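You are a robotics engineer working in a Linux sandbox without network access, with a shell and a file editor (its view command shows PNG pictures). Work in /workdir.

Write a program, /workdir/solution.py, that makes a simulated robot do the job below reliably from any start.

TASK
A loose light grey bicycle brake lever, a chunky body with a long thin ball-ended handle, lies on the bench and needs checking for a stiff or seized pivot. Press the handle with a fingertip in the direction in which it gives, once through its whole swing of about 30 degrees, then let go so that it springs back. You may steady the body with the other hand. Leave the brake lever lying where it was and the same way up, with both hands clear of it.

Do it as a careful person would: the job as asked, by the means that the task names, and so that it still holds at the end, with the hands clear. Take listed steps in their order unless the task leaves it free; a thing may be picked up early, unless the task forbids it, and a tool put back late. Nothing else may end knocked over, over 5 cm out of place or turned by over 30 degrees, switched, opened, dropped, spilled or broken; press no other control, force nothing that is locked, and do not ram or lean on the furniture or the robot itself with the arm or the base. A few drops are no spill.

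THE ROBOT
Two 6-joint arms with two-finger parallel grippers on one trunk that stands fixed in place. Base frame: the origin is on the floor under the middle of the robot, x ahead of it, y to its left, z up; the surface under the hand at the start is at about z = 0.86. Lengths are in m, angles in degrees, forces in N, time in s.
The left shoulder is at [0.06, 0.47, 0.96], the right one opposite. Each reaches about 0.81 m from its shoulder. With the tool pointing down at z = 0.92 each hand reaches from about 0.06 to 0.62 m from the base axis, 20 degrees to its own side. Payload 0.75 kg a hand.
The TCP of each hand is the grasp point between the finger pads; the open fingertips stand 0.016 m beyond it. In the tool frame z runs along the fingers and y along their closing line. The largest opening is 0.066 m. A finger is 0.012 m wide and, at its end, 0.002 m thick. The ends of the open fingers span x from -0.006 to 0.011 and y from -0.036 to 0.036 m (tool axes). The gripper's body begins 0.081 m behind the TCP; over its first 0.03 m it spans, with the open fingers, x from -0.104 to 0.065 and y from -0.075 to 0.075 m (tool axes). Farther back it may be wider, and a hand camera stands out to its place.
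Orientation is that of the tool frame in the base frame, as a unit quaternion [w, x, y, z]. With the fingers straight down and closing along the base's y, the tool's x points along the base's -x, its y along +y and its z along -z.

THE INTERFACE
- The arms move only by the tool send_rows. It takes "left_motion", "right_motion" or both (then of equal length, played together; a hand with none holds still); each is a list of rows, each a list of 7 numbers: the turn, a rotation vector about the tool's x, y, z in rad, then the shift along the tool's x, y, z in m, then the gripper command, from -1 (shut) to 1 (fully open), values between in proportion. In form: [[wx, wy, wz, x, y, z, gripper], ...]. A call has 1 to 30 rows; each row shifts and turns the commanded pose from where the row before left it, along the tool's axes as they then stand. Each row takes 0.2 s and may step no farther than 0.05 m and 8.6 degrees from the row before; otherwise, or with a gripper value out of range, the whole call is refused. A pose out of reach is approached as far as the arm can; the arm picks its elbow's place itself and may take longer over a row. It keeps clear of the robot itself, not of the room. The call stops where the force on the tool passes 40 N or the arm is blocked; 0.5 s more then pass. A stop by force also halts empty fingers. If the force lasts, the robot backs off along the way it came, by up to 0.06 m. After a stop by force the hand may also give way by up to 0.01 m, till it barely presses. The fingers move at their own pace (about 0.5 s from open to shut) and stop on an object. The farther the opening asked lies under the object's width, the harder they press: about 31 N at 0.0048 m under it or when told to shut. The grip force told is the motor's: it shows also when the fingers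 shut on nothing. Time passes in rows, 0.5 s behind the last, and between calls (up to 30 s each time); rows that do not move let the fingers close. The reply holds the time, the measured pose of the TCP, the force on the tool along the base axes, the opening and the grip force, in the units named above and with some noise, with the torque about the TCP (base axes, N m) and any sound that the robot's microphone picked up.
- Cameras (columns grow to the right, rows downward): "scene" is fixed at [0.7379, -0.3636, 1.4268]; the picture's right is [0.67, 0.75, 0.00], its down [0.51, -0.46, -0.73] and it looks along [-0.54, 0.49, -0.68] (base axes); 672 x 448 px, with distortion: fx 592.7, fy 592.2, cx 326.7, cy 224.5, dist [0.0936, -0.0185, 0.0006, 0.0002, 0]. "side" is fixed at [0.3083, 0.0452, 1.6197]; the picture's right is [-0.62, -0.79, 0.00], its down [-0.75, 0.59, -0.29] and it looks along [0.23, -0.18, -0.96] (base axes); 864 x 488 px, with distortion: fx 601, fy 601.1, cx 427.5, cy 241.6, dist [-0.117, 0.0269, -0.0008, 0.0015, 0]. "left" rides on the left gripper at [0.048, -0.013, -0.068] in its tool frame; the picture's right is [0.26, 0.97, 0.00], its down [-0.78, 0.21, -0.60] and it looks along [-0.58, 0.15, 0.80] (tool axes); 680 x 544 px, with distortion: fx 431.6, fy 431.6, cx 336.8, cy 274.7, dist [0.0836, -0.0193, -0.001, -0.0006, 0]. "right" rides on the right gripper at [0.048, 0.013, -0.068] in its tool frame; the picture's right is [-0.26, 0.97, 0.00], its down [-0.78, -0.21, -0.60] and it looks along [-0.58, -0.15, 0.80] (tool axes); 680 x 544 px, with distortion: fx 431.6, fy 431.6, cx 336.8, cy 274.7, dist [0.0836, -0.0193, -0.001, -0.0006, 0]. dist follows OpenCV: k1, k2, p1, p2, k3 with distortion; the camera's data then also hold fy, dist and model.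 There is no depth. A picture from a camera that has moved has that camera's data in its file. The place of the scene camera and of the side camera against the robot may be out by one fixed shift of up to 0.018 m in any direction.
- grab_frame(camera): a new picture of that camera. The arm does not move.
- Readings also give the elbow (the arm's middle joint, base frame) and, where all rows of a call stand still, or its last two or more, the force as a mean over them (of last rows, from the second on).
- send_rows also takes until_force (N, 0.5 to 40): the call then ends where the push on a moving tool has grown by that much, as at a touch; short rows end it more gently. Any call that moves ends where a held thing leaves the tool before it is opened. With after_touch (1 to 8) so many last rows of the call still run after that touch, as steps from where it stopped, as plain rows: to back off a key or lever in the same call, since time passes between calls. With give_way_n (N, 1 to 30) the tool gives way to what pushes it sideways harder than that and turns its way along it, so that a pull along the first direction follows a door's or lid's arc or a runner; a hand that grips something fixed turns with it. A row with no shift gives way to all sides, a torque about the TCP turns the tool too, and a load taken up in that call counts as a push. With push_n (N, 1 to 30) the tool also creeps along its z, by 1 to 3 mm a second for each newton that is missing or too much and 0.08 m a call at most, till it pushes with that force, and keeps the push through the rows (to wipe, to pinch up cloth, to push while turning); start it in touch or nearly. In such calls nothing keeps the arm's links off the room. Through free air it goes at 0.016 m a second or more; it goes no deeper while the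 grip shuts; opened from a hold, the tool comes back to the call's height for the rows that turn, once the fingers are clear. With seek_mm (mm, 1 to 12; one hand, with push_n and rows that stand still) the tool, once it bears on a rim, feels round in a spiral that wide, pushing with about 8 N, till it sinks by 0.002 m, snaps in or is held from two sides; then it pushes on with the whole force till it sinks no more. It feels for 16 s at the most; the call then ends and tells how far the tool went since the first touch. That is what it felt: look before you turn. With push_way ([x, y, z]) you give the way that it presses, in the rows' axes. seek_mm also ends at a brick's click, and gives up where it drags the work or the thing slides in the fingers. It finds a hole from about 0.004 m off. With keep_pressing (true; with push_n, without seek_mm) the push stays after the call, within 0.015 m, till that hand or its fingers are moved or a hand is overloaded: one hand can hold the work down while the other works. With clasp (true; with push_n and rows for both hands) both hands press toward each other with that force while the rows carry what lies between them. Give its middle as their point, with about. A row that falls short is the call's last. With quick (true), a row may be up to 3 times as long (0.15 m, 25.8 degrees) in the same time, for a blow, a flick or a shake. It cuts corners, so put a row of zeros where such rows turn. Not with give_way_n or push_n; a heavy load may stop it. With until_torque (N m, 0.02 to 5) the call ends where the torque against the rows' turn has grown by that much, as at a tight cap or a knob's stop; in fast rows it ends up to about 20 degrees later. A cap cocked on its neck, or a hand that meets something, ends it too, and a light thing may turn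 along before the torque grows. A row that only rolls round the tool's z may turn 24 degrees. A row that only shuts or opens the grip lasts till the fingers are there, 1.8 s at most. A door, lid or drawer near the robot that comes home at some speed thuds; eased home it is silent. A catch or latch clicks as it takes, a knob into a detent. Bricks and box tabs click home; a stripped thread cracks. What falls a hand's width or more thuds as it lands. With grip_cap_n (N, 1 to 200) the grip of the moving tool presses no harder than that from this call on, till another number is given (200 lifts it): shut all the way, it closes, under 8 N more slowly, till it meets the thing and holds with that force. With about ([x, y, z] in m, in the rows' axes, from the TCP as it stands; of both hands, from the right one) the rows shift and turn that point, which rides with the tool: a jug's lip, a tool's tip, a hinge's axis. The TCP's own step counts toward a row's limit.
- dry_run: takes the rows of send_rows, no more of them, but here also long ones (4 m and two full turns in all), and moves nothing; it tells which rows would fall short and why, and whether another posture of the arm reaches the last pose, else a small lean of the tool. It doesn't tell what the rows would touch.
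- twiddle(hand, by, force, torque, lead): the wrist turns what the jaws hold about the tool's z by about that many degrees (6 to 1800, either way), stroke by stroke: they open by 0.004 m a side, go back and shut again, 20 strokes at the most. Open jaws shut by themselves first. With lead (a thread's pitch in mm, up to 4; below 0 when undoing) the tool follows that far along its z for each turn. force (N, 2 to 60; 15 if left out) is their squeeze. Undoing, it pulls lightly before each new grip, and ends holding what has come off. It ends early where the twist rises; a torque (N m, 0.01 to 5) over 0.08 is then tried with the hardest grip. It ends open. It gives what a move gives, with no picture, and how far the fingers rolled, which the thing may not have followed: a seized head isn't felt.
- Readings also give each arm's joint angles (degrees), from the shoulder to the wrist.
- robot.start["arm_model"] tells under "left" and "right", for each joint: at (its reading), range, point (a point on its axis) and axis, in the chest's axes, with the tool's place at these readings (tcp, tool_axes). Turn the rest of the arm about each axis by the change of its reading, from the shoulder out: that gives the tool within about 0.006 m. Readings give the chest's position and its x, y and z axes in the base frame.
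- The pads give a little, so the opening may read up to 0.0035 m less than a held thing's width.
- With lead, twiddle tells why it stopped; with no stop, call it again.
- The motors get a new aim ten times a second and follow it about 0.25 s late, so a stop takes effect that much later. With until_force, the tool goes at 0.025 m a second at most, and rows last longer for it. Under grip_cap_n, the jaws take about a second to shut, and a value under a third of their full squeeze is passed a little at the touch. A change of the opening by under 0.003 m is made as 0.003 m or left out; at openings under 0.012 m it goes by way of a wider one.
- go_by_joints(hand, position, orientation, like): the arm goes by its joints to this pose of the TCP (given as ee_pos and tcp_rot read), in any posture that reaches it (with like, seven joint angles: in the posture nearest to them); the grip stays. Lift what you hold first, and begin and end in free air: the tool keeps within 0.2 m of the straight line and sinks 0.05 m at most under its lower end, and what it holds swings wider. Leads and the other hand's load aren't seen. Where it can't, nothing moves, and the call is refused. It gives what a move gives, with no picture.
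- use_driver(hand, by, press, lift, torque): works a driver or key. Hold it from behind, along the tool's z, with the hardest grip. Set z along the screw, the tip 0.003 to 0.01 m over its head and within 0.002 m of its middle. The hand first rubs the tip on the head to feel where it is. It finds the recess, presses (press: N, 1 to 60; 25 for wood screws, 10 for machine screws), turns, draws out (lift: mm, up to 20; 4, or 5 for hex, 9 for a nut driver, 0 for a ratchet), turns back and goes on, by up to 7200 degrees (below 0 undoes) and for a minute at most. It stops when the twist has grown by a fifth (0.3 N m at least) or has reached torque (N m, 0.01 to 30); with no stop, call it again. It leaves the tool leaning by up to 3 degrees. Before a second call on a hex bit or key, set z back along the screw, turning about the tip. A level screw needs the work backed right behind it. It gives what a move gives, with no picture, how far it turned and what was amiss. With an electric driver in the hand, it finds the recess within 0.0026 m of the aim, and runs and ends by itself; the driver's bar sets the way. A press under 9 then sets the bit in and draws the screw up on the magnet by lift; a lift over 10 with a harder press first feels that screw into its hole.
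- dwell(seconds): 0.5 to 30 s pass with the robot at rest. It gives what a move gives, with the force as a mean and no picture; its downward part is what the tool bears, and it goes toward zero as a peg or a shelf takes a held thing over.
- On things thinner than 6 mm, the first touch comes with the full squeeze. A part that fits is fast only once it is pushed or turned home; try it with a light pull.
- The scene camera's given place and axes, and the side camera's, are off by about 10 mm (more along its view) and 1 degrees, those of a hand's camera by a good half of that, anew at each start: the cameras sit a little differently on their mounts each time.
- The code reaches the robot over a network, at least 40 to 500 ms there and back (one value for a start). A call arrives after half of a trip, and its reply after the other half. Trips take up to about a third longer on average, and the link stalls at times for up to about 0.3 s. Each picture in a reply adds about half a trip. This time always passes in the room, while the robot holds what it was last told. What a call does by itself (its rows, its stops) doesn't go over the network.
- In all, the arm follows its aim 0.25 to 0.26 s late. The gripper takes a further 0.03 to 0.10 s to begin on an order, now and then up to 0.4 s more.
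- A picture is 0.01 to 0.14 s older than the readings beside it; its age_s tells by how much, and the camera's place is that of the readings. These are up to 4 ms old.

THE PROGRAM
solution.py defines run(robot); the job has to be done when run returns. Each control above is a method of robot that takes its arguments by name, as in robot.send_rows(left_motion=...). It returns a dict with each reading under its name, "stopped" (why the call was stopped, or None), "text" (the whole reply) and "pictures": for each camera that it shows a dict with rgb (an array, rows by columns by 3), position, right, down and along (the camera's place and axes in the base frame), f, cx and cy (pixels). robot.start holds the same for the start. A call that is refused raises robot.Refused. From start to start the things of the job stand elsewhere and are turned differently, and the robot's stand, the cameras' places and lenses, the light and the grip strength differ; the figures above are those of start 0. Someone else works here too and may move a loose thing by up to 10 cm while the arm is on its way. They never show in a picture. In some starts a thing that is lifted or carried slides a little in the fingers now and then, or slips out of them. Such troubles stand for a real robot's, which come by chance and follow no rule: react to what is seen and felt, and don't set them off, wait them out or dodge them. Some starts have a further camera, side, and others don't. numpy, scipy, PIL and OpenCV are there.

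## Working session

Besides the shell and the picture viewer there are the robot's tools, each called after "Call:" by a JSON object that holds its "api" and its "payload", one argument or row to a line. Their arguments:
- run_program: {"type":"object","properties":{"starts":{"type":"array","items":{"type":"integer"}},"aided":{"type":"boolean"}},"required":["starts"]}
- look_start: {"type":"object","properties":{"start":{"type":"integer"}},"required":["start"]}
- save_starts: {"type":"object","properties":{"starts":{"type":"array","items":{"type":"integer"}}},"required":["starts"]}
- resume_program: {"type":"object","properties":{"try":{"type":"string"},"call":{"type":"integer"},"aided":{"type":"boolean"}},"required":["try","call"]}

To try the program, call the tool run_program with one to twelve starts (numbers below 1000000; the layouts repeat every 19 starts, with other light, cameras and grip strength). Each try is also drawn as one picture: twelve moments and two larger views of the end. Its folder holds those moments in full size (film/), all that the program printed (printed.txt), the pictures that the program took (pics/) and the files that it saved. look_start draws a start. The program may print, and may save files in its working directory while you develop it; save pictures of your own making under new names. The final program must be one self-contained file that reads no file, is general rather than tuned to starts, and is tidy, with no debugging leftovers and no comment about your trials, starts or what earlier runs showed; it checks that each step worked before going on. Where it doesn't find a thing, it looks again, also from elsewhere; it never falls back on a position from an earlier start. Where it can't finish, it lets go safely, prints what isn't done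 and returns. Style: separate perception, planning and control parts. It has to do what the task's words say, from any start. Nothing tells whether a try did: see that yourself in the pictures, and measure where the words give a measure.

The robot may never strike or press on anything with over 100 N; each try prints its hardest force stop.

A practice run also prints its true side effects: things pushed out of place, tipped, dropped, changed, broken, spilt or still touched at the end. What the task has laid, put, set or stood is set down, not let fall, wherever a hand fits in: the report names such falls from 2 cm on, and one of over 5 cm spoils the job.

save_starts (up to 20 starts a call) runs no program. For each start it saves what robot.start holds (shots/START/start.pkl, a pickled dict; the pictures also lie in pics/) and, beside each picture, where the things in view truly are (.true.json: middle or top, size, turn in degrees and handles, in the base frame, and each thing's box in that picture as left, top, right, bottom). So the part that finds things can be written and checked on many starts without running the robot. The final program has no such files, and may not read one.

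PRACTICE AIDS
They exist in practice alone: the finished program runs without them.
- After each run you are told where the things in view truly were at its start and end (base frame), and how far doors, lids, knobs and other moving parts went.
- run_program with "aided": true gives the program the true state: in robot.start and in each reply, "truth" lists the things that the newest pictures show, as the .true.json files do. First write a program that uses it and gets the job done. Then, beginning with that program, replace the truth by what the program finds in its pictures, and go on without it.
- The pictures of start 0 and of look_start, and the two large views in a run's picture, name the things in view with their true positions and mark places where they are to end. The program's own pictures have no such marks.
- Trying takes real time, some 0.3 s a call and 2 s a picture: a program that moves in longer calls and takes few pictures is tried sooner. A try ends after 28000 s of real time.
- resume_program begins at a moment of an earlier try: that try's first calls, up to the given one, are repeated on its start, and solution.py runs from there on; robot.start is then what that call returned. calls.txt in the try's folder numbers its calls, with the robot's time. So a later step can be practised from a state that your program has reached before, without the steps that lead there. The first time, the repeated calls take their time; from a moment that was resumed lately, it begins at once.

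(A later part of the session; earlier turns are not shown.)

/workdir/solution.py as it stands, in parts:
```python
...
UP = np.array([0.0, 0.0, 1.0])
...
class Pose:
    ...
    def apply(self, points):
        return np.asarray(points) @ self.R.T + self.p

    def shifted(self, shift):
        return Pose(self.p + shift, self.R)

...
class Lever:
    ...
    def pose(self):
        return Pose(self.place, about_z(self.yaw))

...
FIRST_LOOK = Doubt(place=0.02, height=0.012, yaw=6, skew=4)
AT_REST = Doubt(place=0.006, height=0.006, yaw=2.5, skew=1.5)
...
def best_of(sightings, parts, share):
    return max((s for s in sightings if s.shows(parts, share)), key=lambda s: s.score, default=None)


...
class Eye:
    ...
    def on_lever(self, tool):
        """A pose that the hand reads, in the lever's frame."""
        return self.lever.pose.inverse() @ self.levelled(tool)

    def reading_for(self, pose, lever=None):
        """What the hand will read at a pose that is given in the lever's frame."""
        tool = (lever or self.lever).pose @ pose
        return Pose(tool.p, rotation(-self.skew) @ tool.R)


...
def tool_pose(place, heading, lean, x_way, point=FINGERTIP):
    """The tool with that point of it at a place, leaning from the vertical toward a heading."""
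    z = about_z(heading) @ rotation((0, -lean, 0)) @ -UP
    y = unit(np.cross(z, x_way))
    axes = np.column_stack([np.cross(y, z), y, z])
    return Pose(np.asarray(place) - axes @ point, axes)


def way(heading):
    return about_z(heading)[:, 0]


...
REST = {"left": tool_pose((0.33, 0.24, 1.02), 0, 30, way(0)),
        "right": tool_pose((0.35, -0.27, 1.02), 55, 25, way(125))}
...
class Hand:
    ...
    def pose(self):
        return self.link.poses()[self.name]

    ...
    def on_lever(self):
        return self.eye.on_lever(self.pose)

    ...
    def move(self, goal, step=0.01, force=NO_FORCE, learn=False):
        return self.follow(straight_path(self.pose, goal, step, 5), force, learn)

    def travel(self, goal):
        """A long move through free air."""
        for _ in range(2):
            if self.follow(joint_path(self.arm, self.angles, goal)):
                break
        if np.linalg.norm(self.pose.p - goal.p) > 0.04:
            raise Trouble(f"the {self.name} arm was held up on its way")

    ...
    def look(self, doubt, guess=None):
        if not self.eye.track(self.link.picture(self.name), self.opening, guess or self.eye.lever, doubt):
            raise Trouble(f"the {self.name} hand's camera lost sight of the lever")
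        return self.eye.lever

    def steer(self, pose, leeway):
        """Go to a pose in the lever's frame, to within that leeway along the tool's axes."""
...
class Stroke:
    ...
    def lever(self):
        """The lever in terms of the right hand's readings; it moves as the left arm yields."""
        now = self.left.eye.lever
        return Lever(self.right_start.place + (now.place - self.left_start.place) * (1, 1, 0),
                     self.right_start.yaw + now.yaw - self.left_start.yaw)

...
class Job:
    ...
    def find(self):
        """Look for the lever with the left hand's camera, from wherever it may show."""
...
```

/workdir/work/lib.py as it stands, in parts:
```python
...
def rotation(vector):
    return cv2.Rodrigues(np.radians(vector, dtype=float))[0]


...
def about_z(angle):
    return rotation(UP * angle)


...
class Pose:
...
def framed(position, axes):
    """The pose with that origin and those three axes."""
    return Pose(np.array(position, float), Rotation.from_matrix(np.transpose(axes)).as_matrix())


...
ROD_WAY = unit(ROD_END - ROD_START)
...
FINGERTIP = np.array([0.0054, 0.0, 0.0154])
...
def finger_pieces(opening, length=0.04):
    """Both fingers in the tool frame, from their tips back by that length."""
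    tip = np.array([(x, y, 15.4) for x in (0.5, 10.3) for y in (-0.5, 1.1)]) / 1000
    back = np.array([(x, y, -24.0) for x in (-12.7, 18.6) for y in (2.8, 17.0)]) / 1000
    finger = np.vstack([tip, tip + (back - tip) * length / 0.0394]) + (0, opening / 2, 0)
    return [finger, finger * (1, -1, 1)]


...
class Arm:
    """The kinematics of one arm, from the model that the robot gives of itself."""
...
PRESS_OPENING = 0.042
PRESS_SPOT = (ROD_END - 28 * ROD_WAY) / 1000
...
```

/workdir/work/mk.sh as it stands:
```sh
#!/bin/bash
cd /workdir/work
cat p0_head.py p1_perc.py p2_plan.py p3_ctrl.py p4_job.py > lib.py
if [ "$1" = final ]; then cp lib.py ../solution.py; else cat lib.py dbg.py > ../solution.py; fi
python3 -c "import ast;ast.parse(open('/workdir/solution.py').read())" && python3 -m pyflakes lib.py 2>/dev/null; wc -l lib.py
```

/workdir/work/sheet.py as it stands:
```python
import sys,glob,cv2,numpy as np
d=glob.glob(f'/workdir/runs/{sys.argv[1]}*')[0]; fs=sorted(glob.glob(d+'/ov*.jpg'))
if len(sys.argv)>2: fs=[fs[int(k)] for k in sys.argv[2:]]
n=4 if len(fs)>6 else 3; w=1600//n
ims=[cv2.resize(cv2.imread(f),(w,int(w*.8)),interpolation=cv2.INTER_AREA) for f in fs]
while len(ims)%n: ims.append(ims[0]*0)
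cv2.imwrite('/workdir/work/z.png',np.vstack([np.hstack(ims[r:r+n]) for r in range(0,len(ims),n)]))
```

View /workdir/work/z.png

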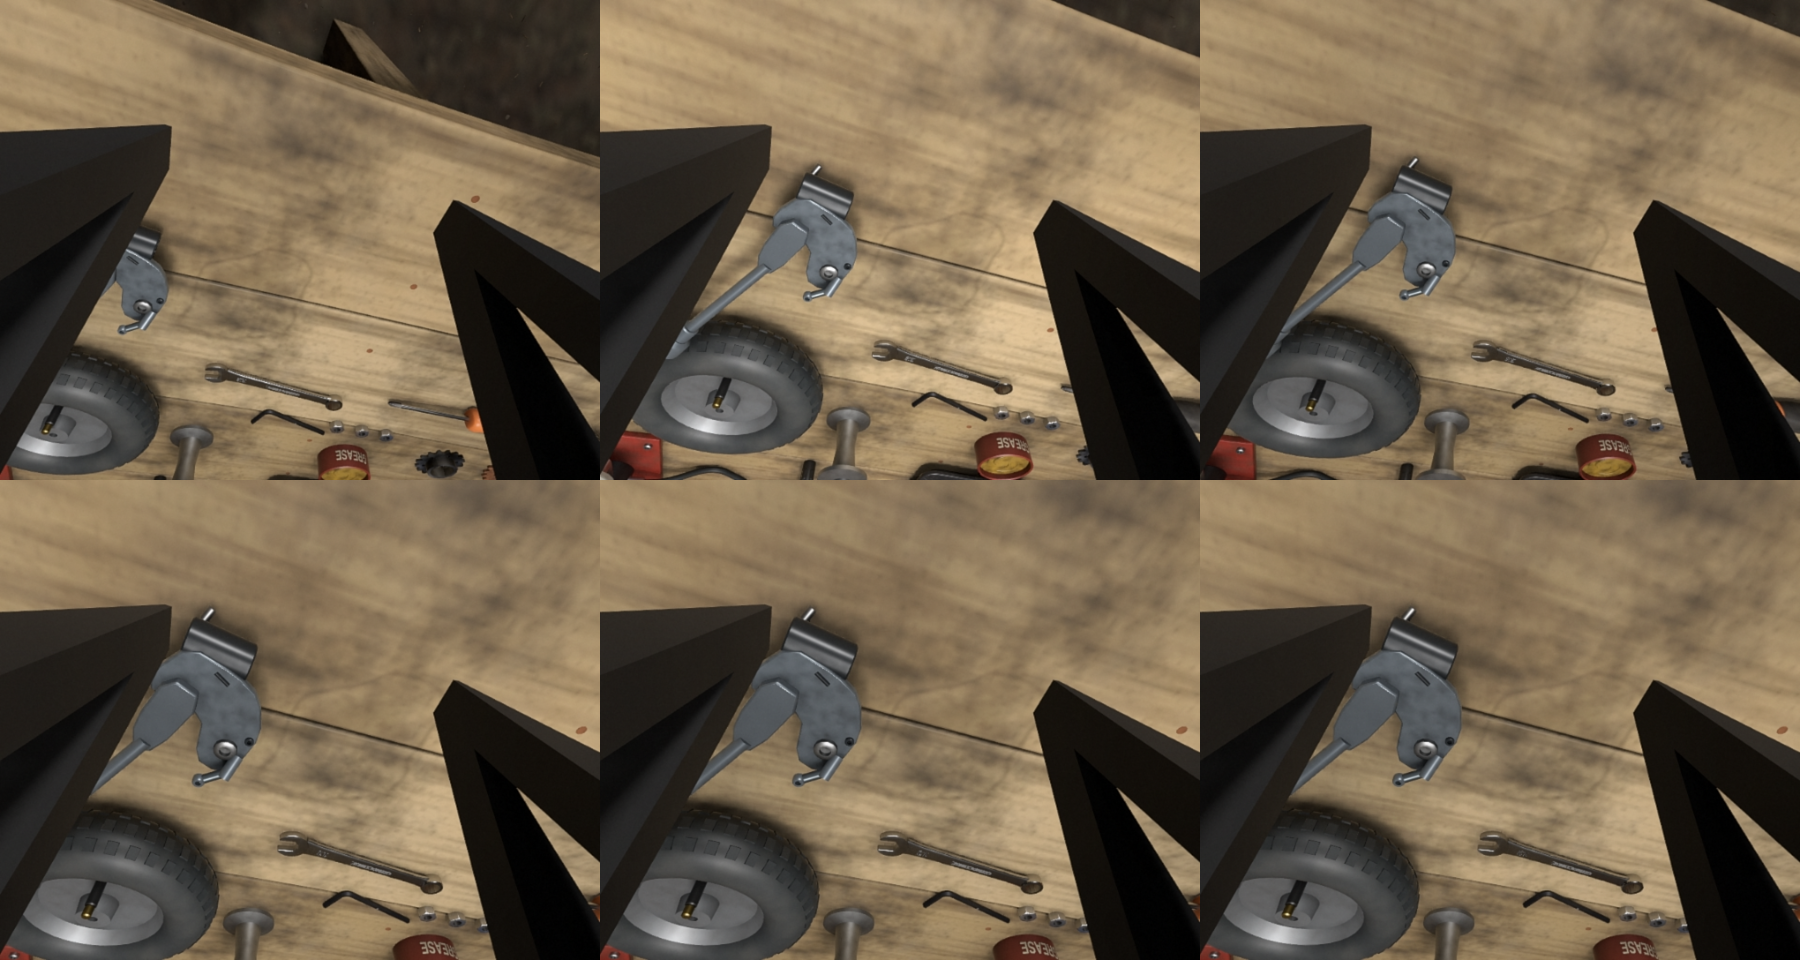

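```bash
cd /workdir/work; cat > exp_probe.py <<'EOF'
def run(robot):
    job=Job(robot); L=job.left
    job.right.travel(REST["right"]); job.find()
    PT=np.array([0.0054,-0.0333,0.0154])
    def at(x,y,z,h=10):
        T=tool_pose((x/1e3,y/1e3,z/1e3),h,0,way(h),point=PT)
        if (T.apply(PT*(1,-1,1))[1]<y/1e3): T=tool_pose((x/1e3,y/1e3,z/1e3),h,0,way(h),point=PT*(1,-1,1)); return T,PT*(1,-1,1)
        return T,PT
    L.move(L.eye.reading_for(at(20,35,75)[0]),step=0.015); L.look(FIRST_LOOK)
    for x,y,z in [(0,38,22),(12,38,22),(23.6,37.2,24),(32,28,22),(35,42,28),(41,33,28),(46,26,28),(46,21,24),(38,17,20),(32,13,20),(31,16,20),(26,14,20),(24,11,20),(20,14,20),(14,15,20),(22,17,20)]:
        try:
            T,P=at(x,y,52); L.steer(T,(0.001,0.001,0.004))
            before=L.eye.lever; a=L.on_lever.apply(P)*1e3
            L.move(L.eye.reading_for(at(x,y,z)[0]),step=0.004)
            b=L.on_lever.apply(P)*1e3
            L.look(AT_REST); c=L.on_lever.apply(P)*1e3
            print((x,y,z),'from',a,'read',b,'seen',c,'moved',(L.eye.lever.place-before.place)*1e3,round(L.eye.lever.yaw-before.yaw,1),_TR[0] and _TR[0][1:],flush=True)
        except Trouble as t: print('T',t)
        L.move(L.pose.shifted(0.028*UP))
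        try: L.look(AT_REST)
        except Trouble: pass
EOF
./mk.sh; cat exp_probe.py >> ../solution.py
```

```text
1079 lib.py
```

Call:
{"api": "run_program", "payload": {
  "starts": [1],
  "aided": true
}}

```text
start 1: the program ran to its end; ended at 120 s after 105 calls; force stops 0; side effects: none; picture: runs/013_start1/film.png
truly, at the start (base frame, m): brake lever arm middle [0.449, -0.008, 0.903], turned to -0.0 degrees (shut 0.0, open 30.0); brake lever middle [0.38, 0.05, 0.882], turned -90.0 degrees; spanner middle [0.53, 0.22, 0.864], turned -96.0 degrees; sanding block middle [0.54, -0.23, 0.875], turned -170.0 degrees; scooter wheel middle [0.61, 0.0, 0.885], turned -180.0 degrees; hex key middle [0.61, 0.26, 0.862], turned -110.0 degrees; right bench drawer middle [0.424, -0.25, 0.723], slid to 0.0 (shut 0.0, open 0.34); hub nut middle [0.67, 0.145, 0.944], turned 180.0 degrees; wheel hub middle [0.67, 0.145, 0.909], turned 180.0 degrees; nut middle [0.59, 0.32, 0.864], turned -140.0 degrees; nut middle [0.59, 0.355, 0.864], turned -160.0 degrees; sponge middle [0.68, -0.24, 0.876]; nut middle [0.59, 0.39, 0.864], turned -180.0 degrees; cross screwdriver middle [0.51, 0.46, 0.875], turned -85.0 degrees; grease tin middle [0.67, 0.36, 0.874], turned -180.0 degrees; short mudguard middle [0.34, -0.55, 0.886], turned -92.0 degrees
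truly, at the end (base frame, m): brake lever arm middle [0.448, -0.014, 0.903], turned to -0.0 degrees (shut 0.0, open 30.0); brake lever middle [0.38, 0.046, 0.882], turned -91.0 degrees; spanner middle [0.53, 0.22, 0.864], turned -96.0 degrees; scooter wheel middle [0.61, 0.0, 0.885], turned 180.0 degrees; sanding block middle [0.54, -0.23, 0.875], turned -170.0 degrees; hex key middle [0.61, 0.26, 0.862], turned -110.0 degrees; hub nut middle [0.67, 0.145, 0.944], turned 180.0 degrees; wheel hub middle [0.67, 0.145, 0.909], turned 180.0 degrees; short mudguard middle [0.34, -0.55, 0.886], turned -92.0 degrees; nut middle [0.59, 0.32, 0.864], turned -140.0 degrees; right bench drawer middle [0.424, -0.25, 0.723], slid to 0.0 (shut 0.0, open 0.34); nut middle [0.59, 0.355, 0.864], turned -160.0 degrees; sponge middle [0.68, -0.24, 0.876]; nut middle [0.59, 0.39, 0.864], turned -180.0 degrees; grease tin middle [0.67, 0.36, 0.874], turned -180.0 degrees; pump chuck middle [0.806, 0.12, 0.875], turned -180.0 degrees
truly, parts that move: brake lever arm turns from 0 (shut) to 30 (open) degrees: -0 at the start, -0 to -0 on the way, -0 at the end; right bench drawer slides from 0 (shut) to 340 (open) mm: 0 at the start, 0 to 0 on the way, 0 at the end
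(0, 38, 22) from [ 0.9 36.8 52.3] read [ 1.6 35.5 31.2] seen [ 0.6 37.  30.8] moved [ 0.9 -1.7  0.9] -0.0 ([0.381, 0.048, 0.882], -90.0, 0)
(12, 38, 22) from [11.  36.2 54.1] read [13.9 34.2 31.4] seen [12.9 35.1 30.2] moved [ 1.2 -1.1  1.4] 0.6 ([0.382, 0.047, 0.882], -91.0, 0)
trouble: the left hand's camera lost sight of the lever
T the left hand's camera lost sight of the lever
trouble: the left hand's camera lost sight of the lever
T the left hand's camera lost sight of the lever
trouble: the left hand's camera lost sight of the lever
T the left hand's camera lost sight of the lever
trouble: the left hand's camera lost sight of the lever
T the left hand's camera lost sight of the lever
trouble: the left hand's camera lost sight of the lever
T the left hand's camera lost sight of the lever
trouble: the left hand's camera lost sight of the lever
T the left hand's camera lost sight of the lever
trouble: the left hand's camera lost sight of the lever
T the left hand's camera lost sight of the lever
trouble: the left hand's camera lost sight of the lever
T the left hand's camera lost sight of the lever
trouble: the left hand's camera lost sight of the lever
T the left hand's camera lost sight of the lever
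trouble: the left hand's camera lost sight of the lever
T the left hand's camera lost sight of the lever
(24, 11, 20) from [24.5 11.8 53.3] read [28.6  8.  30.7] seen [25.3 10.5 31.5] moved [ 4.7 -3.7  3.7] 0.1 ([0.385, 0.045, 0.885], -91.0, 9)
(20, 14, 20) from [18.5 14.2 49. ] read [25.1  9.7 30.9] seen [20.5 13.2 31.5] moved [ 6.3 -4.8  5. ] 0.1 ([0.385, 0.044, 0.886], -92.0, 11)
(14, 15, 20) from [14.3 14.5 53. ] read [17.  13.4 30.9] seen [16.8 14.2 30.8] moved [ 0.3 -1.1  0.6] 0.3 ([0.381, 0.046, 0.882], -92.0, 1)
trouble: the left hand's camera lost sight of the lever
T the left hand's camera lost sight of the lever
```

```bash
cd /workdir/work; python3 sheet.py 013 1 3 5 8 9 12 14 16; grep look ../runs/013*/log.txt | cut -c1-200 | sed -n 1,30p
```

```text
     look0 l  x4 [376.7  23.5 859.6] yaw 0.8 sw 0.0 skew [ 2.5 -1.6] q 0.97 1.00 n381 mq 0.90 tip [  2.1   7.4 127.2] T (-0.0, [0.38, 0.05, 0.882], -90.0, 0)
     look1 l  x9 [382.8  24.4 858.8] yaw 1.6 sw 0.0 skew [ 4.4 -0.7] q 0.80 0.94 n319 mq 0.90 tip [ 9.2 67.1 77.1] T (-0.0, [0.38, 0.05, 0.882], -90.0, 0)
     look2 l  x1 [383.2  23.4 860.8] yaw 2.6 sw 0.0 skew [ 3.3 -0.7] q 0.68 1.00 n275 mq 0.90 tip [-6.  72.1 50.4] T (-0.0, [0.38, 0.05, 0.882], -90.0, 0)
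     look3 l  x1 [383.1  23.5 860.2] yaw 2.4 sw 0.0 skew [ 3.5 -0.8] q 0.74 0.97 n300 mq 0.90 tip [-4.7 70.2 55.5] T (-0.0, [0.38, 0.05, 0.882], -90.0, 0)
     look4 l  x1 [382.9  23.7 860.5] yaw 2.5 sw 0.0 skew [ 3.3 -0.7] q 0.70 1.00 n293 mq 0.90 tip [-5.7 69.8 52.1] T (-0.0, [0.38, 0.05, 0.882], -90.0, 0)
     look5 l  x1 [383.8  21.9 861.4] yaw 2.5 sw 0.0 skew [ 2.5 -0.4] q 0.62 1.00 n220 mq 0.90 tip [-5.6 70.2 29.2] T (-0.0, [0.381, 0.048, 0.882], -90.0, 0)
     look6 l  x1 [383.8  22.3 860.5] yaw 2.0 sw 0.0 skew [ 3.7 -0.7] q 0.70 0.97 n305 mq 0.90 tip [-4.6 68.2 59. ] T (-0.0, [0.381, 0.048, 0.882], -90.0, 0)
     look7 l  x1 [383.4  21.9 859.8] yaw 1.9 sw 0.0 skew [ 3.7 -0.5] q 0.68 0.74 n255 mq 0.90 tip [ 7.5 70.  51.7] T (-0.0, [0.381, 0.048, 0.882], -90.0, 0)
     look8 l FAILED x1 [383.8  21.5 861.2] yaw 2.6 sw 0.0 skew [ 3.1 -0.4] q 0.64 0.60 n222 mq 0.90 tip [ 4.5 73.4 48.4] T (-0.0, [0.381, 0.048, 0.882], -90.0, 0)
     look9 l  x9 [383.8  21.5 861.2] yaw 2.6 sw 0.0 skew [ 3.1 -0.4] q 0.65 0.61 n226 mq 0.90 tip [ 4.5 73.4 48.4] T (-0.0, [0.381, 0.048, 0.882], -90.0, 0)
     look10 l  x1 [383.6  21.9 860.2] yaw 1.8 sw 0.0 skew [ 3.7 -0.6] q 0.71 0.78 n273 mq 0.90 tip [ 4.7 69.  54.4] T (-0.0, [0.381, 0.048, 0.882], -90.0, 0)
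     look11 l FAILED x1 [384.8  20.8 861.6] yaw 2.4 sw 0.0 skew [3.2 0.2] q 0.67 0.58 n233 mq 0.90 tip [ 6.7 67.9 29. ] T (-0.0, [0.382, 0.047, 0.882], -91.0, 0)
     look12 l  x9 [384.8  20.8 861.6] yaw 2.4 sw 0.0 skew [3.2 0.2] q 0.68 0.60 n236 mq 0.90 tip [ 6.7 67.9 29. ] T (-0.0, [0.382, 0.047, 0.882], -91.0, 0)
     look13 l  x1 [384.5  21.1 859.5] yaw 0.8 sw 0.0 skew [ 4.2 -0.8] q 0.68 0.83 n278 mq 0.90 tip [ 6.9 67.8 63.4] T (-0.0, [0.382, 0.047, 0.882], -91.0, 0)
     look14 l FAILED x1 [384.   20.  859.5] yaw 1.0 sw 0.0 skew [ 3.7 -0.4] q 0.69 0.59 n216 mq 0.90 tip [20.6 71.7 53.3] T (-0.0, [0.382, 0.047, 0.882], -91.0, 0)
     look15 l  x9 [384.   20.  859.4] yaw 1.0 sw 0.0 skew [ 3.7 -0.4] q 0.68 0.63 n216 mq 0.90 tip [20.6 71.7 53.5] T (-0.0, [0.382, 0.047, 0.882], -91.0, 0)
     look16 l FAILED x1 [383.8  19.9 859.8] yaw 1.1 sw 0.0 skew [ 3.6 -0.3] q 0.71 0.58 n224 mq 0.90 tip [18.4 69.6 51.5] T (-0.0, [0.382, 0.047, 0.882], -91.0, 0)
     look17 l FAILED x9 [383.8  19.9 859.8] yaw 1.1 sw 0.0 skew [ 3.6 -0.3] q 0.71 0.58 n224 mq 0.90 tip [18.4 69.6 51.5] T (-0.0, [0.382, 0.047, 0.882], -91.0, 0)
     look18 l  x1 [384.4  21.2 858.1] yaw 0.5 sw 0.0 skew [ 4.6 -1. ] q 0.79 0.90 n306 mq 0.90 tip [17.5 68.4 82.5] T (-0.0, [0.382, 0.047, 0.882], -91.0, 0)
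     look19 l FAILED x1 [382.5  19.2 858.1] yaw 0.2 sw 0.0 skew [ 3.5 -0.9] q 0.66 0.53 n213 mq 0.90 tip [26.9 61.3 50.5] T (-0.0, [0.382, 0.047, 0.882], -91.0, 0)
     look20 l FAILED x9 [382.6  19.2 858.2] yaw 0.2 sw 0.0 skew [ 3.4 -0.9] q 0.68 0.53 n218 mq 0.90 tip [26.8 61.3 50.4] T (-0.0, [0.382, 0.047, 0.882], -91.0, 0)
     look21 l  x1 [384.2  21.  857.9] yaw 0.3 sw 0.0 skew [ 4.5 -1.1] q 0.80 0.87 n331 mq 0.90 tip [25.8 59.1 78.3] T (-0.0, [0.382, 0.047, 0.882], -91.0, 0)
     look22 l  x1 [382.6  17.8 857.3] yaw -0.1 sw 0.0 skew [ 3.4 -1. ] q 0.62 0.61 n179 mq 0.90 tip [29.1 77.2 51.8] T (-0.0, [0.382, 0.047, 0.882], -91.0, 0)
     look23 l FAILED x1 [382.3  17.8 857. ] yaw -0.0 sw 0.0 skew [ 3.3 -1. ] q 0.60 0.63 n173 mq 0.90 tip [30.6 75.  53.1] T (-0.0, [0.382, 0.047, 0.882], -91.0, 0)
     look24 l  x9 [382.2  17.8 857. ] yaw -0.1 sw 0.0 skew [ 3.3 -1.1] q 0.60 0.66 n175 mq 0.90 tip [30.5 75.1 53.2] T (-0.0, [0.382, 0.047, 0.882], -91.0, 0)
     look25 l FAILED x1 [382.6  18.6 857.9] yaw 0.2 sw 0.0 skew [ 3.3 -0.8] q 0.59 0.51 n166 mq 0.90 tip [27.4 74.  50. ] T (-0.0, [0.382, 0.047, 0.882], -91.0, 0)
     look26 l FAILED x9 [382.6  18.8 858.1] yaw 0.2 sw 0.0 skew [ 3.3 -0.7] q 0.64 0.51 n178 mq 0.90 tip [27.4 73.8 49.7] T (-0.0, [0.382, 0.047, 0.882], -91.0, 0)
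     look27 l  x1 [384.   19.7 858.4] yaw 0.5 sw 0.0 skew [ 3.8 -0.7] q 0.72 0.86 n257 mq 0.90 tip [25.8 72.8 77.7] T (-0.0, [0.382, 0.047, 0.882], -91.0, 0)
     look28 l FAILED x1 [382.5  17.9 859.1] yaw 0.1 sw 0.0 skew [ 2.6 -0.4] q 0.57 0.70 n159 mq 0.90 tip [37.1 69.7 51.5] T (-0.0, [0.382, 0.047, 0.882], -91.0, 0)
     look29 l FAILED x9 [382.6  17.9 859.3] yaw 0.1 sw 0.0 skew [ 2.5 -0.4] q 0.59 0.69 n161 mq 0.90 tip [37.1 69.7 51.3] T (-0.0, [0.382, 0.047, 0.882], -91.0, 0)
```

View /workdir/work/z.png

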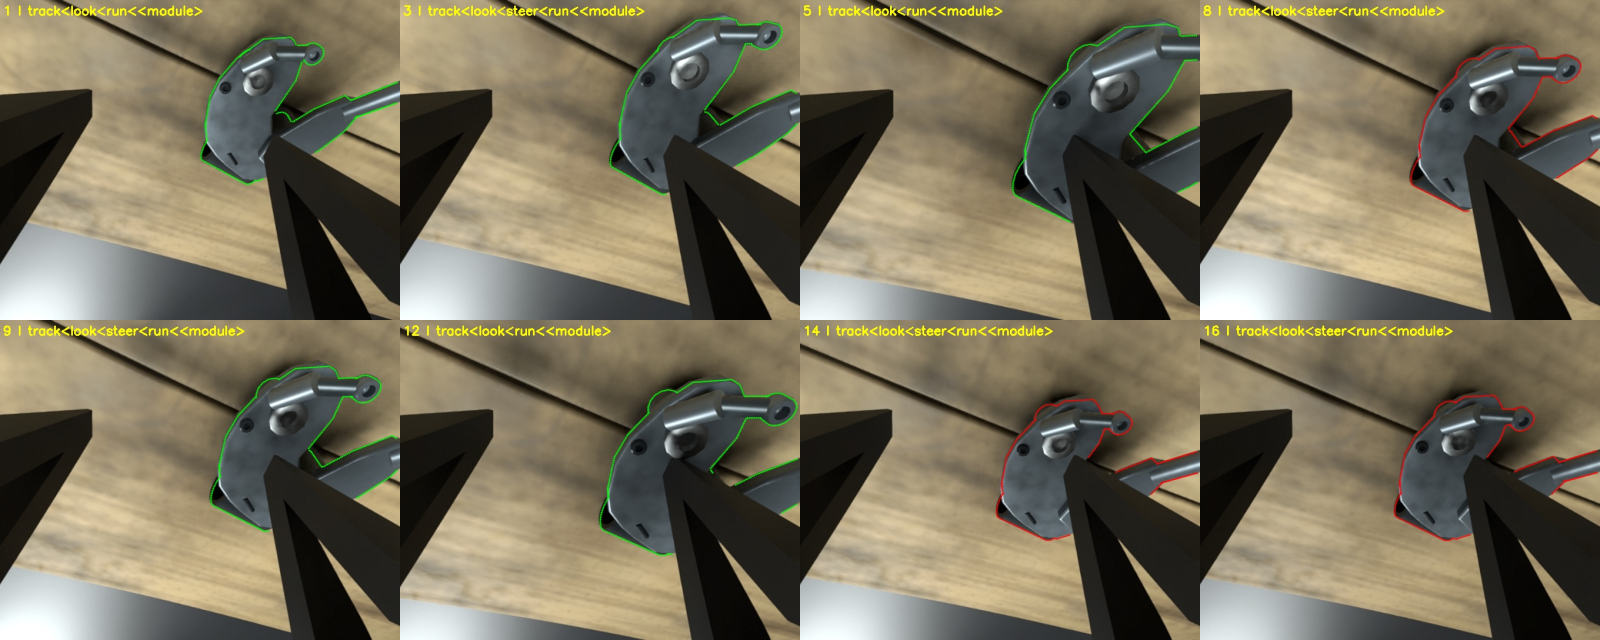

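```bash
cd /workdir/work; python3 - <<'EOF'
s=open('exp_probe.py').read()
s="_bo=best_of\ndef best_of(a,b,c): return _bo(a,b,0.3)\n"+s
s=s.replace("[(0,38,22),(12,38,22),(23.6,37.2,24),(32,28,22),(35,42,28),(41,33,28),(46,26,28),(46,21,24),(38,17,20),(32,13,20),(31,16,20),(26,14,20),(24,11,20),(20,14,20),(14,15,20),(22,17,20)]","[(23.6,36,26),(30,28,24),(34,43,32),(41,33,32),(46,26,32),(47,19,28),(39,17,23),(34,13,23),(31,16,23),(29,12,23),(26,14,23),(18,15,24)]")
open('exp_probe.py','w').write(s)
EOF
./mk.sh; cat exp_probe.py >> ../solution.py
```

```text
1079 lib.py
```

Call:
{"api": "run_program", "payload": {
  "starts": [1],
  "aided": true
}}

```text
start 1: the program ran to its end; ended at 115 s after 107 calls; force stops 0; side effects: none; picture: runs/014_start1/film.png
truly, at the start (base frame, m): brake lever arm middle [0.449, -0.008, 0.903], turned to -0.0 degrees (shut 0.0, open 30.0); brake lever middle [0.38, 0.05, 0.882], turned -90.0 degrees; spanner middle [0.53, 0.22, 0.864], turned -96.0 degrees; sanding block middle [0.54, -0.23, 0.875], turned -170.0 degrees; scooter wheel middle [0.61, 0.0, 0.885], turned -180.0 degrees; hex key middle [0.61, 0.26, 0.862], turned -110.0 degrees; right bench drawer middle [0.424, -0.25, 0.723], slid to 0.0 (shut 0.0, open 0.34); hub nut middle [0.67, 0.145, 0.944], turned 180.0 degrees; wheel hub middle [0.67, 0.145, 0.909], turned 180.0 degrees; nut middle [0.59, 0.32, 0.864], turned -140.0 degrees; nut middle [0.59, 0.355, 0.864], turned -160.0 degrees; sponge middle [0.68, -0.24, 0.876]; nut middle [0.59, 0.39, 0.864], turned -180.0 degrees; cross screwdriver middle [0.51, 0.46, 0.875], turned -85.0 degrees; grease tin middle [0.67, 0.36, 0.874], turned -180.0 degrees; short mudguard middle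 [0.34, -0.55, 0.886], turned -92.0 degrees
truly, at the end (base frame, m): brake lever arm middle [0.444, -0.01, 0.903], turned to -0.0 degrees (shut 0.0, open 30.0); brake lever middle [0.381, 0.055, 0.882], turned -96.0 degrees; spanner middle [0.53, 0.22, 0.864], turned -96.0 degrees; scooter wheel middle [0.61, 0.0, 0.885], turned -180.0 degrees; sanding block middle [0.54, -0.23, 0.875], turned -170.0 degrees; hex key middle [0.61, 0.26, 0.862], turned -110.0 degrees; hub nut middle [0.67, 0.145, 0.944], turned 180.0 degrees; wheel hub middle [0.67, 0.145, 0.909], turned 180.0 degrees; short mudguard middle [0.34, -0.55, 0.886], turned -92.0 degrees; nut middle [0.59, 0.32, 0.864], turned -140.0 degrees; right bench drawer middle [0.424, -0.25, 0.723], slid to 0.0 (shut 0.0, open 0.34); nut middle [0.59, 0.355, 0.864], turned -160.0 degrees; nut middle [0.59, 0.39, 0.864], turned -180.0 degrees; sponge middle [0.68, -0.24, 0.876]; grease tin middle [0.67, 0.36, 0.874], turned -180.0 degrees; cross screwdriver middle [0.51, 0.46, 0.875], turned -85.0 degrees
truly, parts that move: brake lever arm turns from 0 (shut) to 30 (open) degrees: -0 at the start, -0 to -0 on the way, -0 at the end; right bench drawer slides from 0 (shut) to 340 (open) mm: 0 at the start, 0 to 0 on the way, 0 at the end
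trouble: the left hand's camera lost sight of the lever
T the left hand's camera lost sight of the lever
(30, 28, 24) from [30.9 28.2 52.1] read [33.2 25.9 32. ] seen [29.6 27.3 30.9] moved [ 5.3 -2.5  4.4] 0.8 ([0.382, 0.048, 0.885], -90.0, 7)
(34, 43, 32) from [34.2 43.8 50.4] read [41.2 42.6 44.9] seen [33.  41.6 41.3] moved [10.2  0.6  6.2] 0.3 ([0.384, 0.049, 0.887], -92.0, 11)
(41, 33, 32) from [38.9 33.1 52.2] read [41.9 33.1 32.4] seen [39.7 39.3 26.3] moved [ 2.2 -5.7  6.4] -0.7 ([0.385, 0.046, 0.887], -92.0, 17)
(46, 26, 32) from [44.5 26.3 52. ] read [46.  24.2 31.9] seen [46.6 25.9 32.8] moved [-0.9 -0.3 -0.8] -1.4 ([0.384, 0.053, 0.883], -97.0, 3)
trouble: the left hand did not get to its place at the lever
T the left hand did not get to its place at the lever
(39, 17, 23) from [39.9 17.5 51.4] read [39.1 17.1 26. ] seen [41.4 18.7 25.7] moved [-3.3  0.9 -0.8] -2.4 ([0.383, 0.053, 0.882], -97.0, 0)
(34, 13, 23) from [33.8 13.  50.7] read [33.9 12.3 25.7] seen [34.4 12.4 25.8] moved [-0.6  0.2 -0. ] -0.4 ([0.382, 0.054, 0.882], -96.0, 0)
(31, 16, 23) from [30.7 15.1 50.8] read [34.3 15.  30.8] seen [31.8 16.1 31. ] moved [ 3.2 -2.1  2.3] 0.1 ([0.383, 0.053, 0.884], -95.0, 5)
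(29, 12, 23) from [29.  11.3 52.9] read [30.9 10.5 31.1] seen [28.4 12.9 31.8] moved [ 3.2 -3.4  2.4] -0.4 ([0.383, 0.053, 0.884], -95.0, 6)
(26, 14, 23) from [25.1 13.5 52. ] read [30.5  9.7 30.7] seen [25.9 13.1 31.6] moved [ 6.  -5.3  4.8] 0.1 ([0.385, 0.052, 0.886], -96.0, 11)
(18, 15, 24) from [18.6 15.5 52.1] read [19.2 14.1 31.1] seen [17.9 15.1 30.9] moved [ 1.9 -1.9  2. ] 0.4 ([0.382, 0.054, 0.883], -96.0, 3)
```

```bash
cd /workdir/work; which gcc cc g++ clang tcc; python3 -c "import numba" ; cat tplan.py; cat clr.py | head -50; sed -n 1,5p ../runs/014*/calls.txt | cut -c1-200
```

```text
import pickle,time,glob,json
exec(open('p0_head.py').read()+open('p1_perc.py').read()+open('p2_plan.py').read())
np.set_printoptions(precision=0,suppress=True,linewidth=200)
d=pickle.load(open('../shots/0/start.pkl','rb'))
chest=framed(d['chest position'],d['chest axes'])
L,R=[Arm(d['arm_model'][n],chest) for n in('left','right')]
print(L.posture(REST['left']),L.stretch(REST['left']),R.posture(REST['right']),R.stretch(REST['right']))
for c in [(.48,0),(.38,.05),(.48,.05),(.38,0),(.53,.15),(.38,.1),(.53,.1),(.43,.05),(.48,.15),(.53,0),(.53,-.1),(.53,.25),(.45,-.07),(.6,.2),(.3,.1)]:
    lv=Lever(np.array([c[0]+.004,c[1]-.021,.86]),0.)
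    t=time.time()
    try:
        w=choose_work_place(L,R,lv,lv.place[0]-.08); g=choose_grip(L,[lv,w])
    except Trouble as e: print(c,e); continue
    print(c,'shift',(w.place-lv.place)[:2]*1e3,'turn',w.yaw,'grip',GRIPS.index(g),'wd home %.3f work %.3f R %.3f %.3f'%(L.stretch(lv.pose@g.pose),L.stretch(w.pose@PLATE_GRIP.pose),R.stretch(w.pose@finger_at(-6)),R.stretch(w.pose@finger_at(38))),L.posture(w.pose@PLATE_GRIP.pose),R.posture(w.pose@finger_at(-6)),R.posture(w.pose@finger_at(38)),L.posture(view_pose(L,lv.place))[-1:],'%.1fs'%(time.time()-t))
np.set_printoptions(precision=1)
for f in finger_pieces(PRESS_OPENING): print(PRESS_POSE.apply(f[:4]).mean(0)*1e3)
print(PRESS_POSE.R*90,bearing(PRESS_POSE.R[:,1]),np.degrees(np.arcsin(PRESS_POSE.R[2,1])))
for g in GRIPS: print([g.pose.apply(f[:4]).mean(0)*1e3 for f in finger_pieces(g.opening)],g.pose.apply([[-.104,y,z] for y in(-.025,.025) for z in(-.081,-.111)])[:,2]*1e3)
from lib import *
from scipy.spatial import cKDTree
def axes(heading,lean,closing):
    z=about_z(heading)@rotation([0,-lean,0])@-UP; y=about_z(closing)[:,0]; y=unit(y-UP*(y@z)/z[2]); return np.column_stack([np.cross(y,z),y,z])
def box(a,b):
    return np.stack(np.meshgrid(*[np.linspace(l,h,max(2,int((h-l)/6)+1)) for l,h in zip(a,b)]),-1).reshape(-1,3)/1e3
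parts={'slider':box((-30,-75,-115),(30,75,-70)),'cam':box((30,-25,-85),(62,25,-55)),'brk':box((-104,-25,-135),(-30,25,-81)),'wrist':box((-35,-35,-240),(35,35,-115)),'fing':box((-13,-45,-70),(19,45,-20))}
def tip_pose(tip,R): return Pose(np.array(tip)-R@FINGERTIP,R)
L=tip_pose(about_z(13)@[-.0118,.0196,.010],axes(13,30,-77))
for s in (80,94):
  for hd in (56,66,76,86):
    for lean in (25,32):
      out=[]
      for rot in (30,38):
        R=axes(hd,lean,56); c=(ROD_START+s*ROD_WAY)/1e3
        P=Pose(np.zeros(3),about_z(-rot))@Pose(c-R@[.0054,.0145,-.0016],R)
        best=min((cKDTree(L.apply(a)).query(P.apply(b))[0].min(),ka,kb) for ka,a in parts.items() for kb,b in parts.items())
        out.append(f'{best[0]*1e3:.0f} {best[1]}-{best[2]}')
      print(s,hd,lean,out,'overhang %.0f'%np.degrees(np.arcsin(R[2,1])))
1 3.4 s send_rows
2 3.6 s grab_frame
3 11.8 s send_rows
4 12.7 s send_rows
5 12.9 s grab_framewhich: no gcc in (/usr/local/sbin:/usr/local/bin:/usr/sbin:/usr/bin:/sbin:/bin)
which: no cc in (/usr/local/sbin:/usr/local/bin:/usr/sbin:/usr/bin:/sbin:/bin)
which: no g++ in (/usr/local/sbin:/usr/local/bin:/usr/sbin:/usr/bin:/sbin:/bin)
which: no clang in (/usr/local/sbin:/usr/local/bin:/usr/sbin:/usr/bin:/sbin:/bin)
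which: no tcc in (/usr/local/sbin:/usr/local/bin:/usr/sbin:/usr/bin:/sbin:/bin)
Traceback (most recent call last):
  File "<string>", line 1, in <module>
    import numba
ModuleNotFoundError: No module named 'numba'
```

```bash
cd /workdir; python3 -c "
import cv2,numpy as np
a=cv2.imread('runs/011_start4/film.png'); print(a.shape)
import glob; print(sorted(glob.glob('runs/011_start4/film/*')))"
```

```text
(1000, 1280, 3)
['runs/011_start4/film/00_0s.png', 'runs/011_start4/film/01_4s.png', 'runs/011_start4/film/02_18s.png', 'runs/011_start4/film/03_24s.png', 'runs/011_start4/film/04_29s.png', 'runs/011_start4/film/05_35s.png', 'runs/011_start4/film/06_48s.png', 'runs/011_start4/film/07_54s.png', 'runs/011_start4/film/08_60s.png', 'runs/011_start4/film/09_67s.png', 'runs/011_start4/film/10_79s.png', 'runs/011_start4/film/11_79s.png']
```

View /workdir/runs/011_start4/film/06_48s.png

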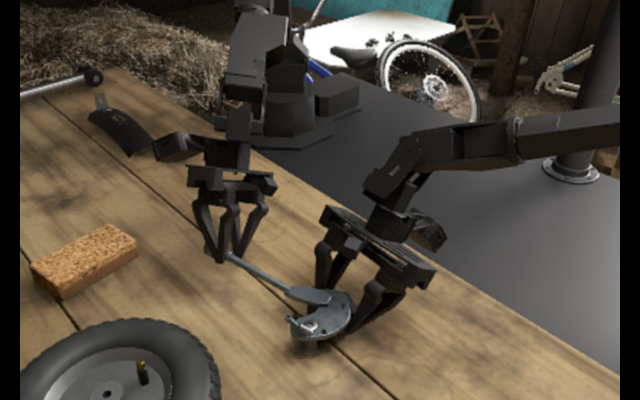

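```bash
cd /workdir/work; cat > vg.py <<'EOF'
import pickle
from lib import *
from scipy.spatial import cKDTree
np.set_printoptions(precision=1,suppress=True,linewidth=200)
def box(a,b):
    return np.stack(np.meshgrid(*[np.linspace(l,h,max(2,int((h-l)/6)+1)) for l,h in zip(a,b)]),-1).reshape(-1,3)/1e3
parts={'slider':box((-30,-75,-115),(30,75,-70)),'cam':box((30,-25,-85),(62,25,-55)),'brk':box((-104,-25,-135),(-30,25,-81)),'wrist':box((-35,-35,-240),(35,35,-115)),'fing':box((-13,-45,-70),(19,45,-20))}
def clear(L,P): 
    b=min((cKDTree(L.apply(a)).query(P.apply(b))[0].min(),ka,kb) for ka,a in parts.items() for kb,b in parts.items()); return f'{b[0]*1e3:.0f} {b[1]}-{b[2]}'
def vgrip(c,al,be,u,v,z):
    """u,v: closing centre at plate level; z: height of the mid fingertip"""
    R=about_z(c)@rotation((-be,0,0))@rotation((0,-al,0))@np.array([[0,1,0],[1,0,0],[0,0,-1.]]).T
    p=about_z(c)@[u/1e3,v/1e3,.026]; p=p+R[:,2]*((z/1e3-.026)/R[2,2])
    return Pose(p-R@FINGERTIP,R)
d=pickle.load(open('../shots/0/start.pkl','rb'))
chest=framed(d['chest position'],d['chest axes'])
LA,RA=[Arm(d['arm_model'][n],chest) for n in('left','right')]
if __name__=='__main__':
    print(LA.wrist,LA.shoulder,LA.limits)
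    for al,be in((0,0),(10,0),(15,0),(10,10),(10,-10),(15,-10)):
        G=vgrip(-35,al,be,-11.5,29.5,13)
        print(al,be,G.R[:,2],[G.apply(f[:4]).mean(0)*1e3 for f in finger_pieces(.066)])
        for hd in(80,100,120):
            PP=tool_pose(PRESS_SPOT,hd,31,-ROD_WAY,point=(FINGERTIP[0],PRESS_OPENING/2-.0058,0))
            print('   ',hd,[clear(G,Pose(np.zeros(3),about_z(-s))@PP) for s in(-6,15,32,42)])
EOF
python3 vg.py
```

```text
[-0.  -0.  -0.2] [0.1 0.5 1. ] [[-175. -104.    2. -175. -105. -175.]
 [ 175.   70.  178.  175.  126.  175.]]
0 0 [ 0.  0. -1.] [array([34.8, 11.7, 13. ]), array([-19.8,  49.9,  13. ])]
    80 ['15 slider-cam', '32 slider-cam', '30 brk-cam', '19 brk-cam']
    100 ['24 slider-cam', '35 slider-cam', '39 brk-cam', '28 brk-cam']
    120 ['32 slider-cam', '35 slider-cam', '46 brk-cam', '35 brk-cam']
10 0 [ 0.1 -0.1 -1. ] [array([36.2, 10.6, 18.8]), array([-17.5,  48.3,   7.2])]
    80 ['28 slider-cam', '37 slider-cam', '44 brk-cam', '32 brk-cam']
    100 ['39 slider-cam', '44 slider-cam', '53 brk-cam', '41 brk-cam']
    120 ['47 slider-cam', '48 slider-cam', '57 slider-cam', '47 brk-cam']
15 0 [ 0.2 -0.1 -1. ] [array([36.7, 10.3, 21.6]), array([-16. ,  47.2,   4.4])]
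    80 ['36 slider-cam', '42 slider-cam', '51 brk-cam', '38 brk-cam']
    100 ['46 slider-cam', '49 slider-cam', '57 slider-cam', '47 brk-cam']
    120 ['53 slider-cam', '54 slider-cam', '61 slider-cam', '54 brk-cam']
10 10 [ 0.  -0.2 -1. ] [array([35.5,  9.6, 18.7]), array([-19.3,  45.5,   7.3])]
    80 ['34 slider-cam', '51 slider-cam', '52 brk-cam', '42 brk-cam']
    100 ['41 slider-cam', '55 slider-cam', '63 brk-cam', '53 brk-cam']
    120 ['46 slider-cam', '56 slider-cam', '69 brk-cam', '59 brk-cam']
10 -10 [ 0.2  0.  -1. ] [array([37. , 11.7, 18.7]), array([-15.6,  50.9,   7.3])]
    80 ['28 slider-cam', '26 slider-cam', '35 slider-cam', '22 brk-cam']
    100 ['40 slider-cam', '36 slider-cam', '40 slider-cam', '32 brk-cam']
    120 ['47 slider-cam', '44 slider-cam', '44 slider-cam', '44 brk-cam']
15 -10 [ 0.3 -0.  -1. ] [array([37.2, 10.9, 21.5]), array([-13.8,  50.3,   4.5])]
    80 ['35 slider-cam', '31 slider-cam', '37 slider-cam', '29 brk-cam']
    100 ['46 slider-cam', '42 slider-cam', '44 slider-cam', '39 brk-cam']
    120 ['54 slider-cam', '51 slider-cam', '50 slider-cam', '52 brk-cam']
```

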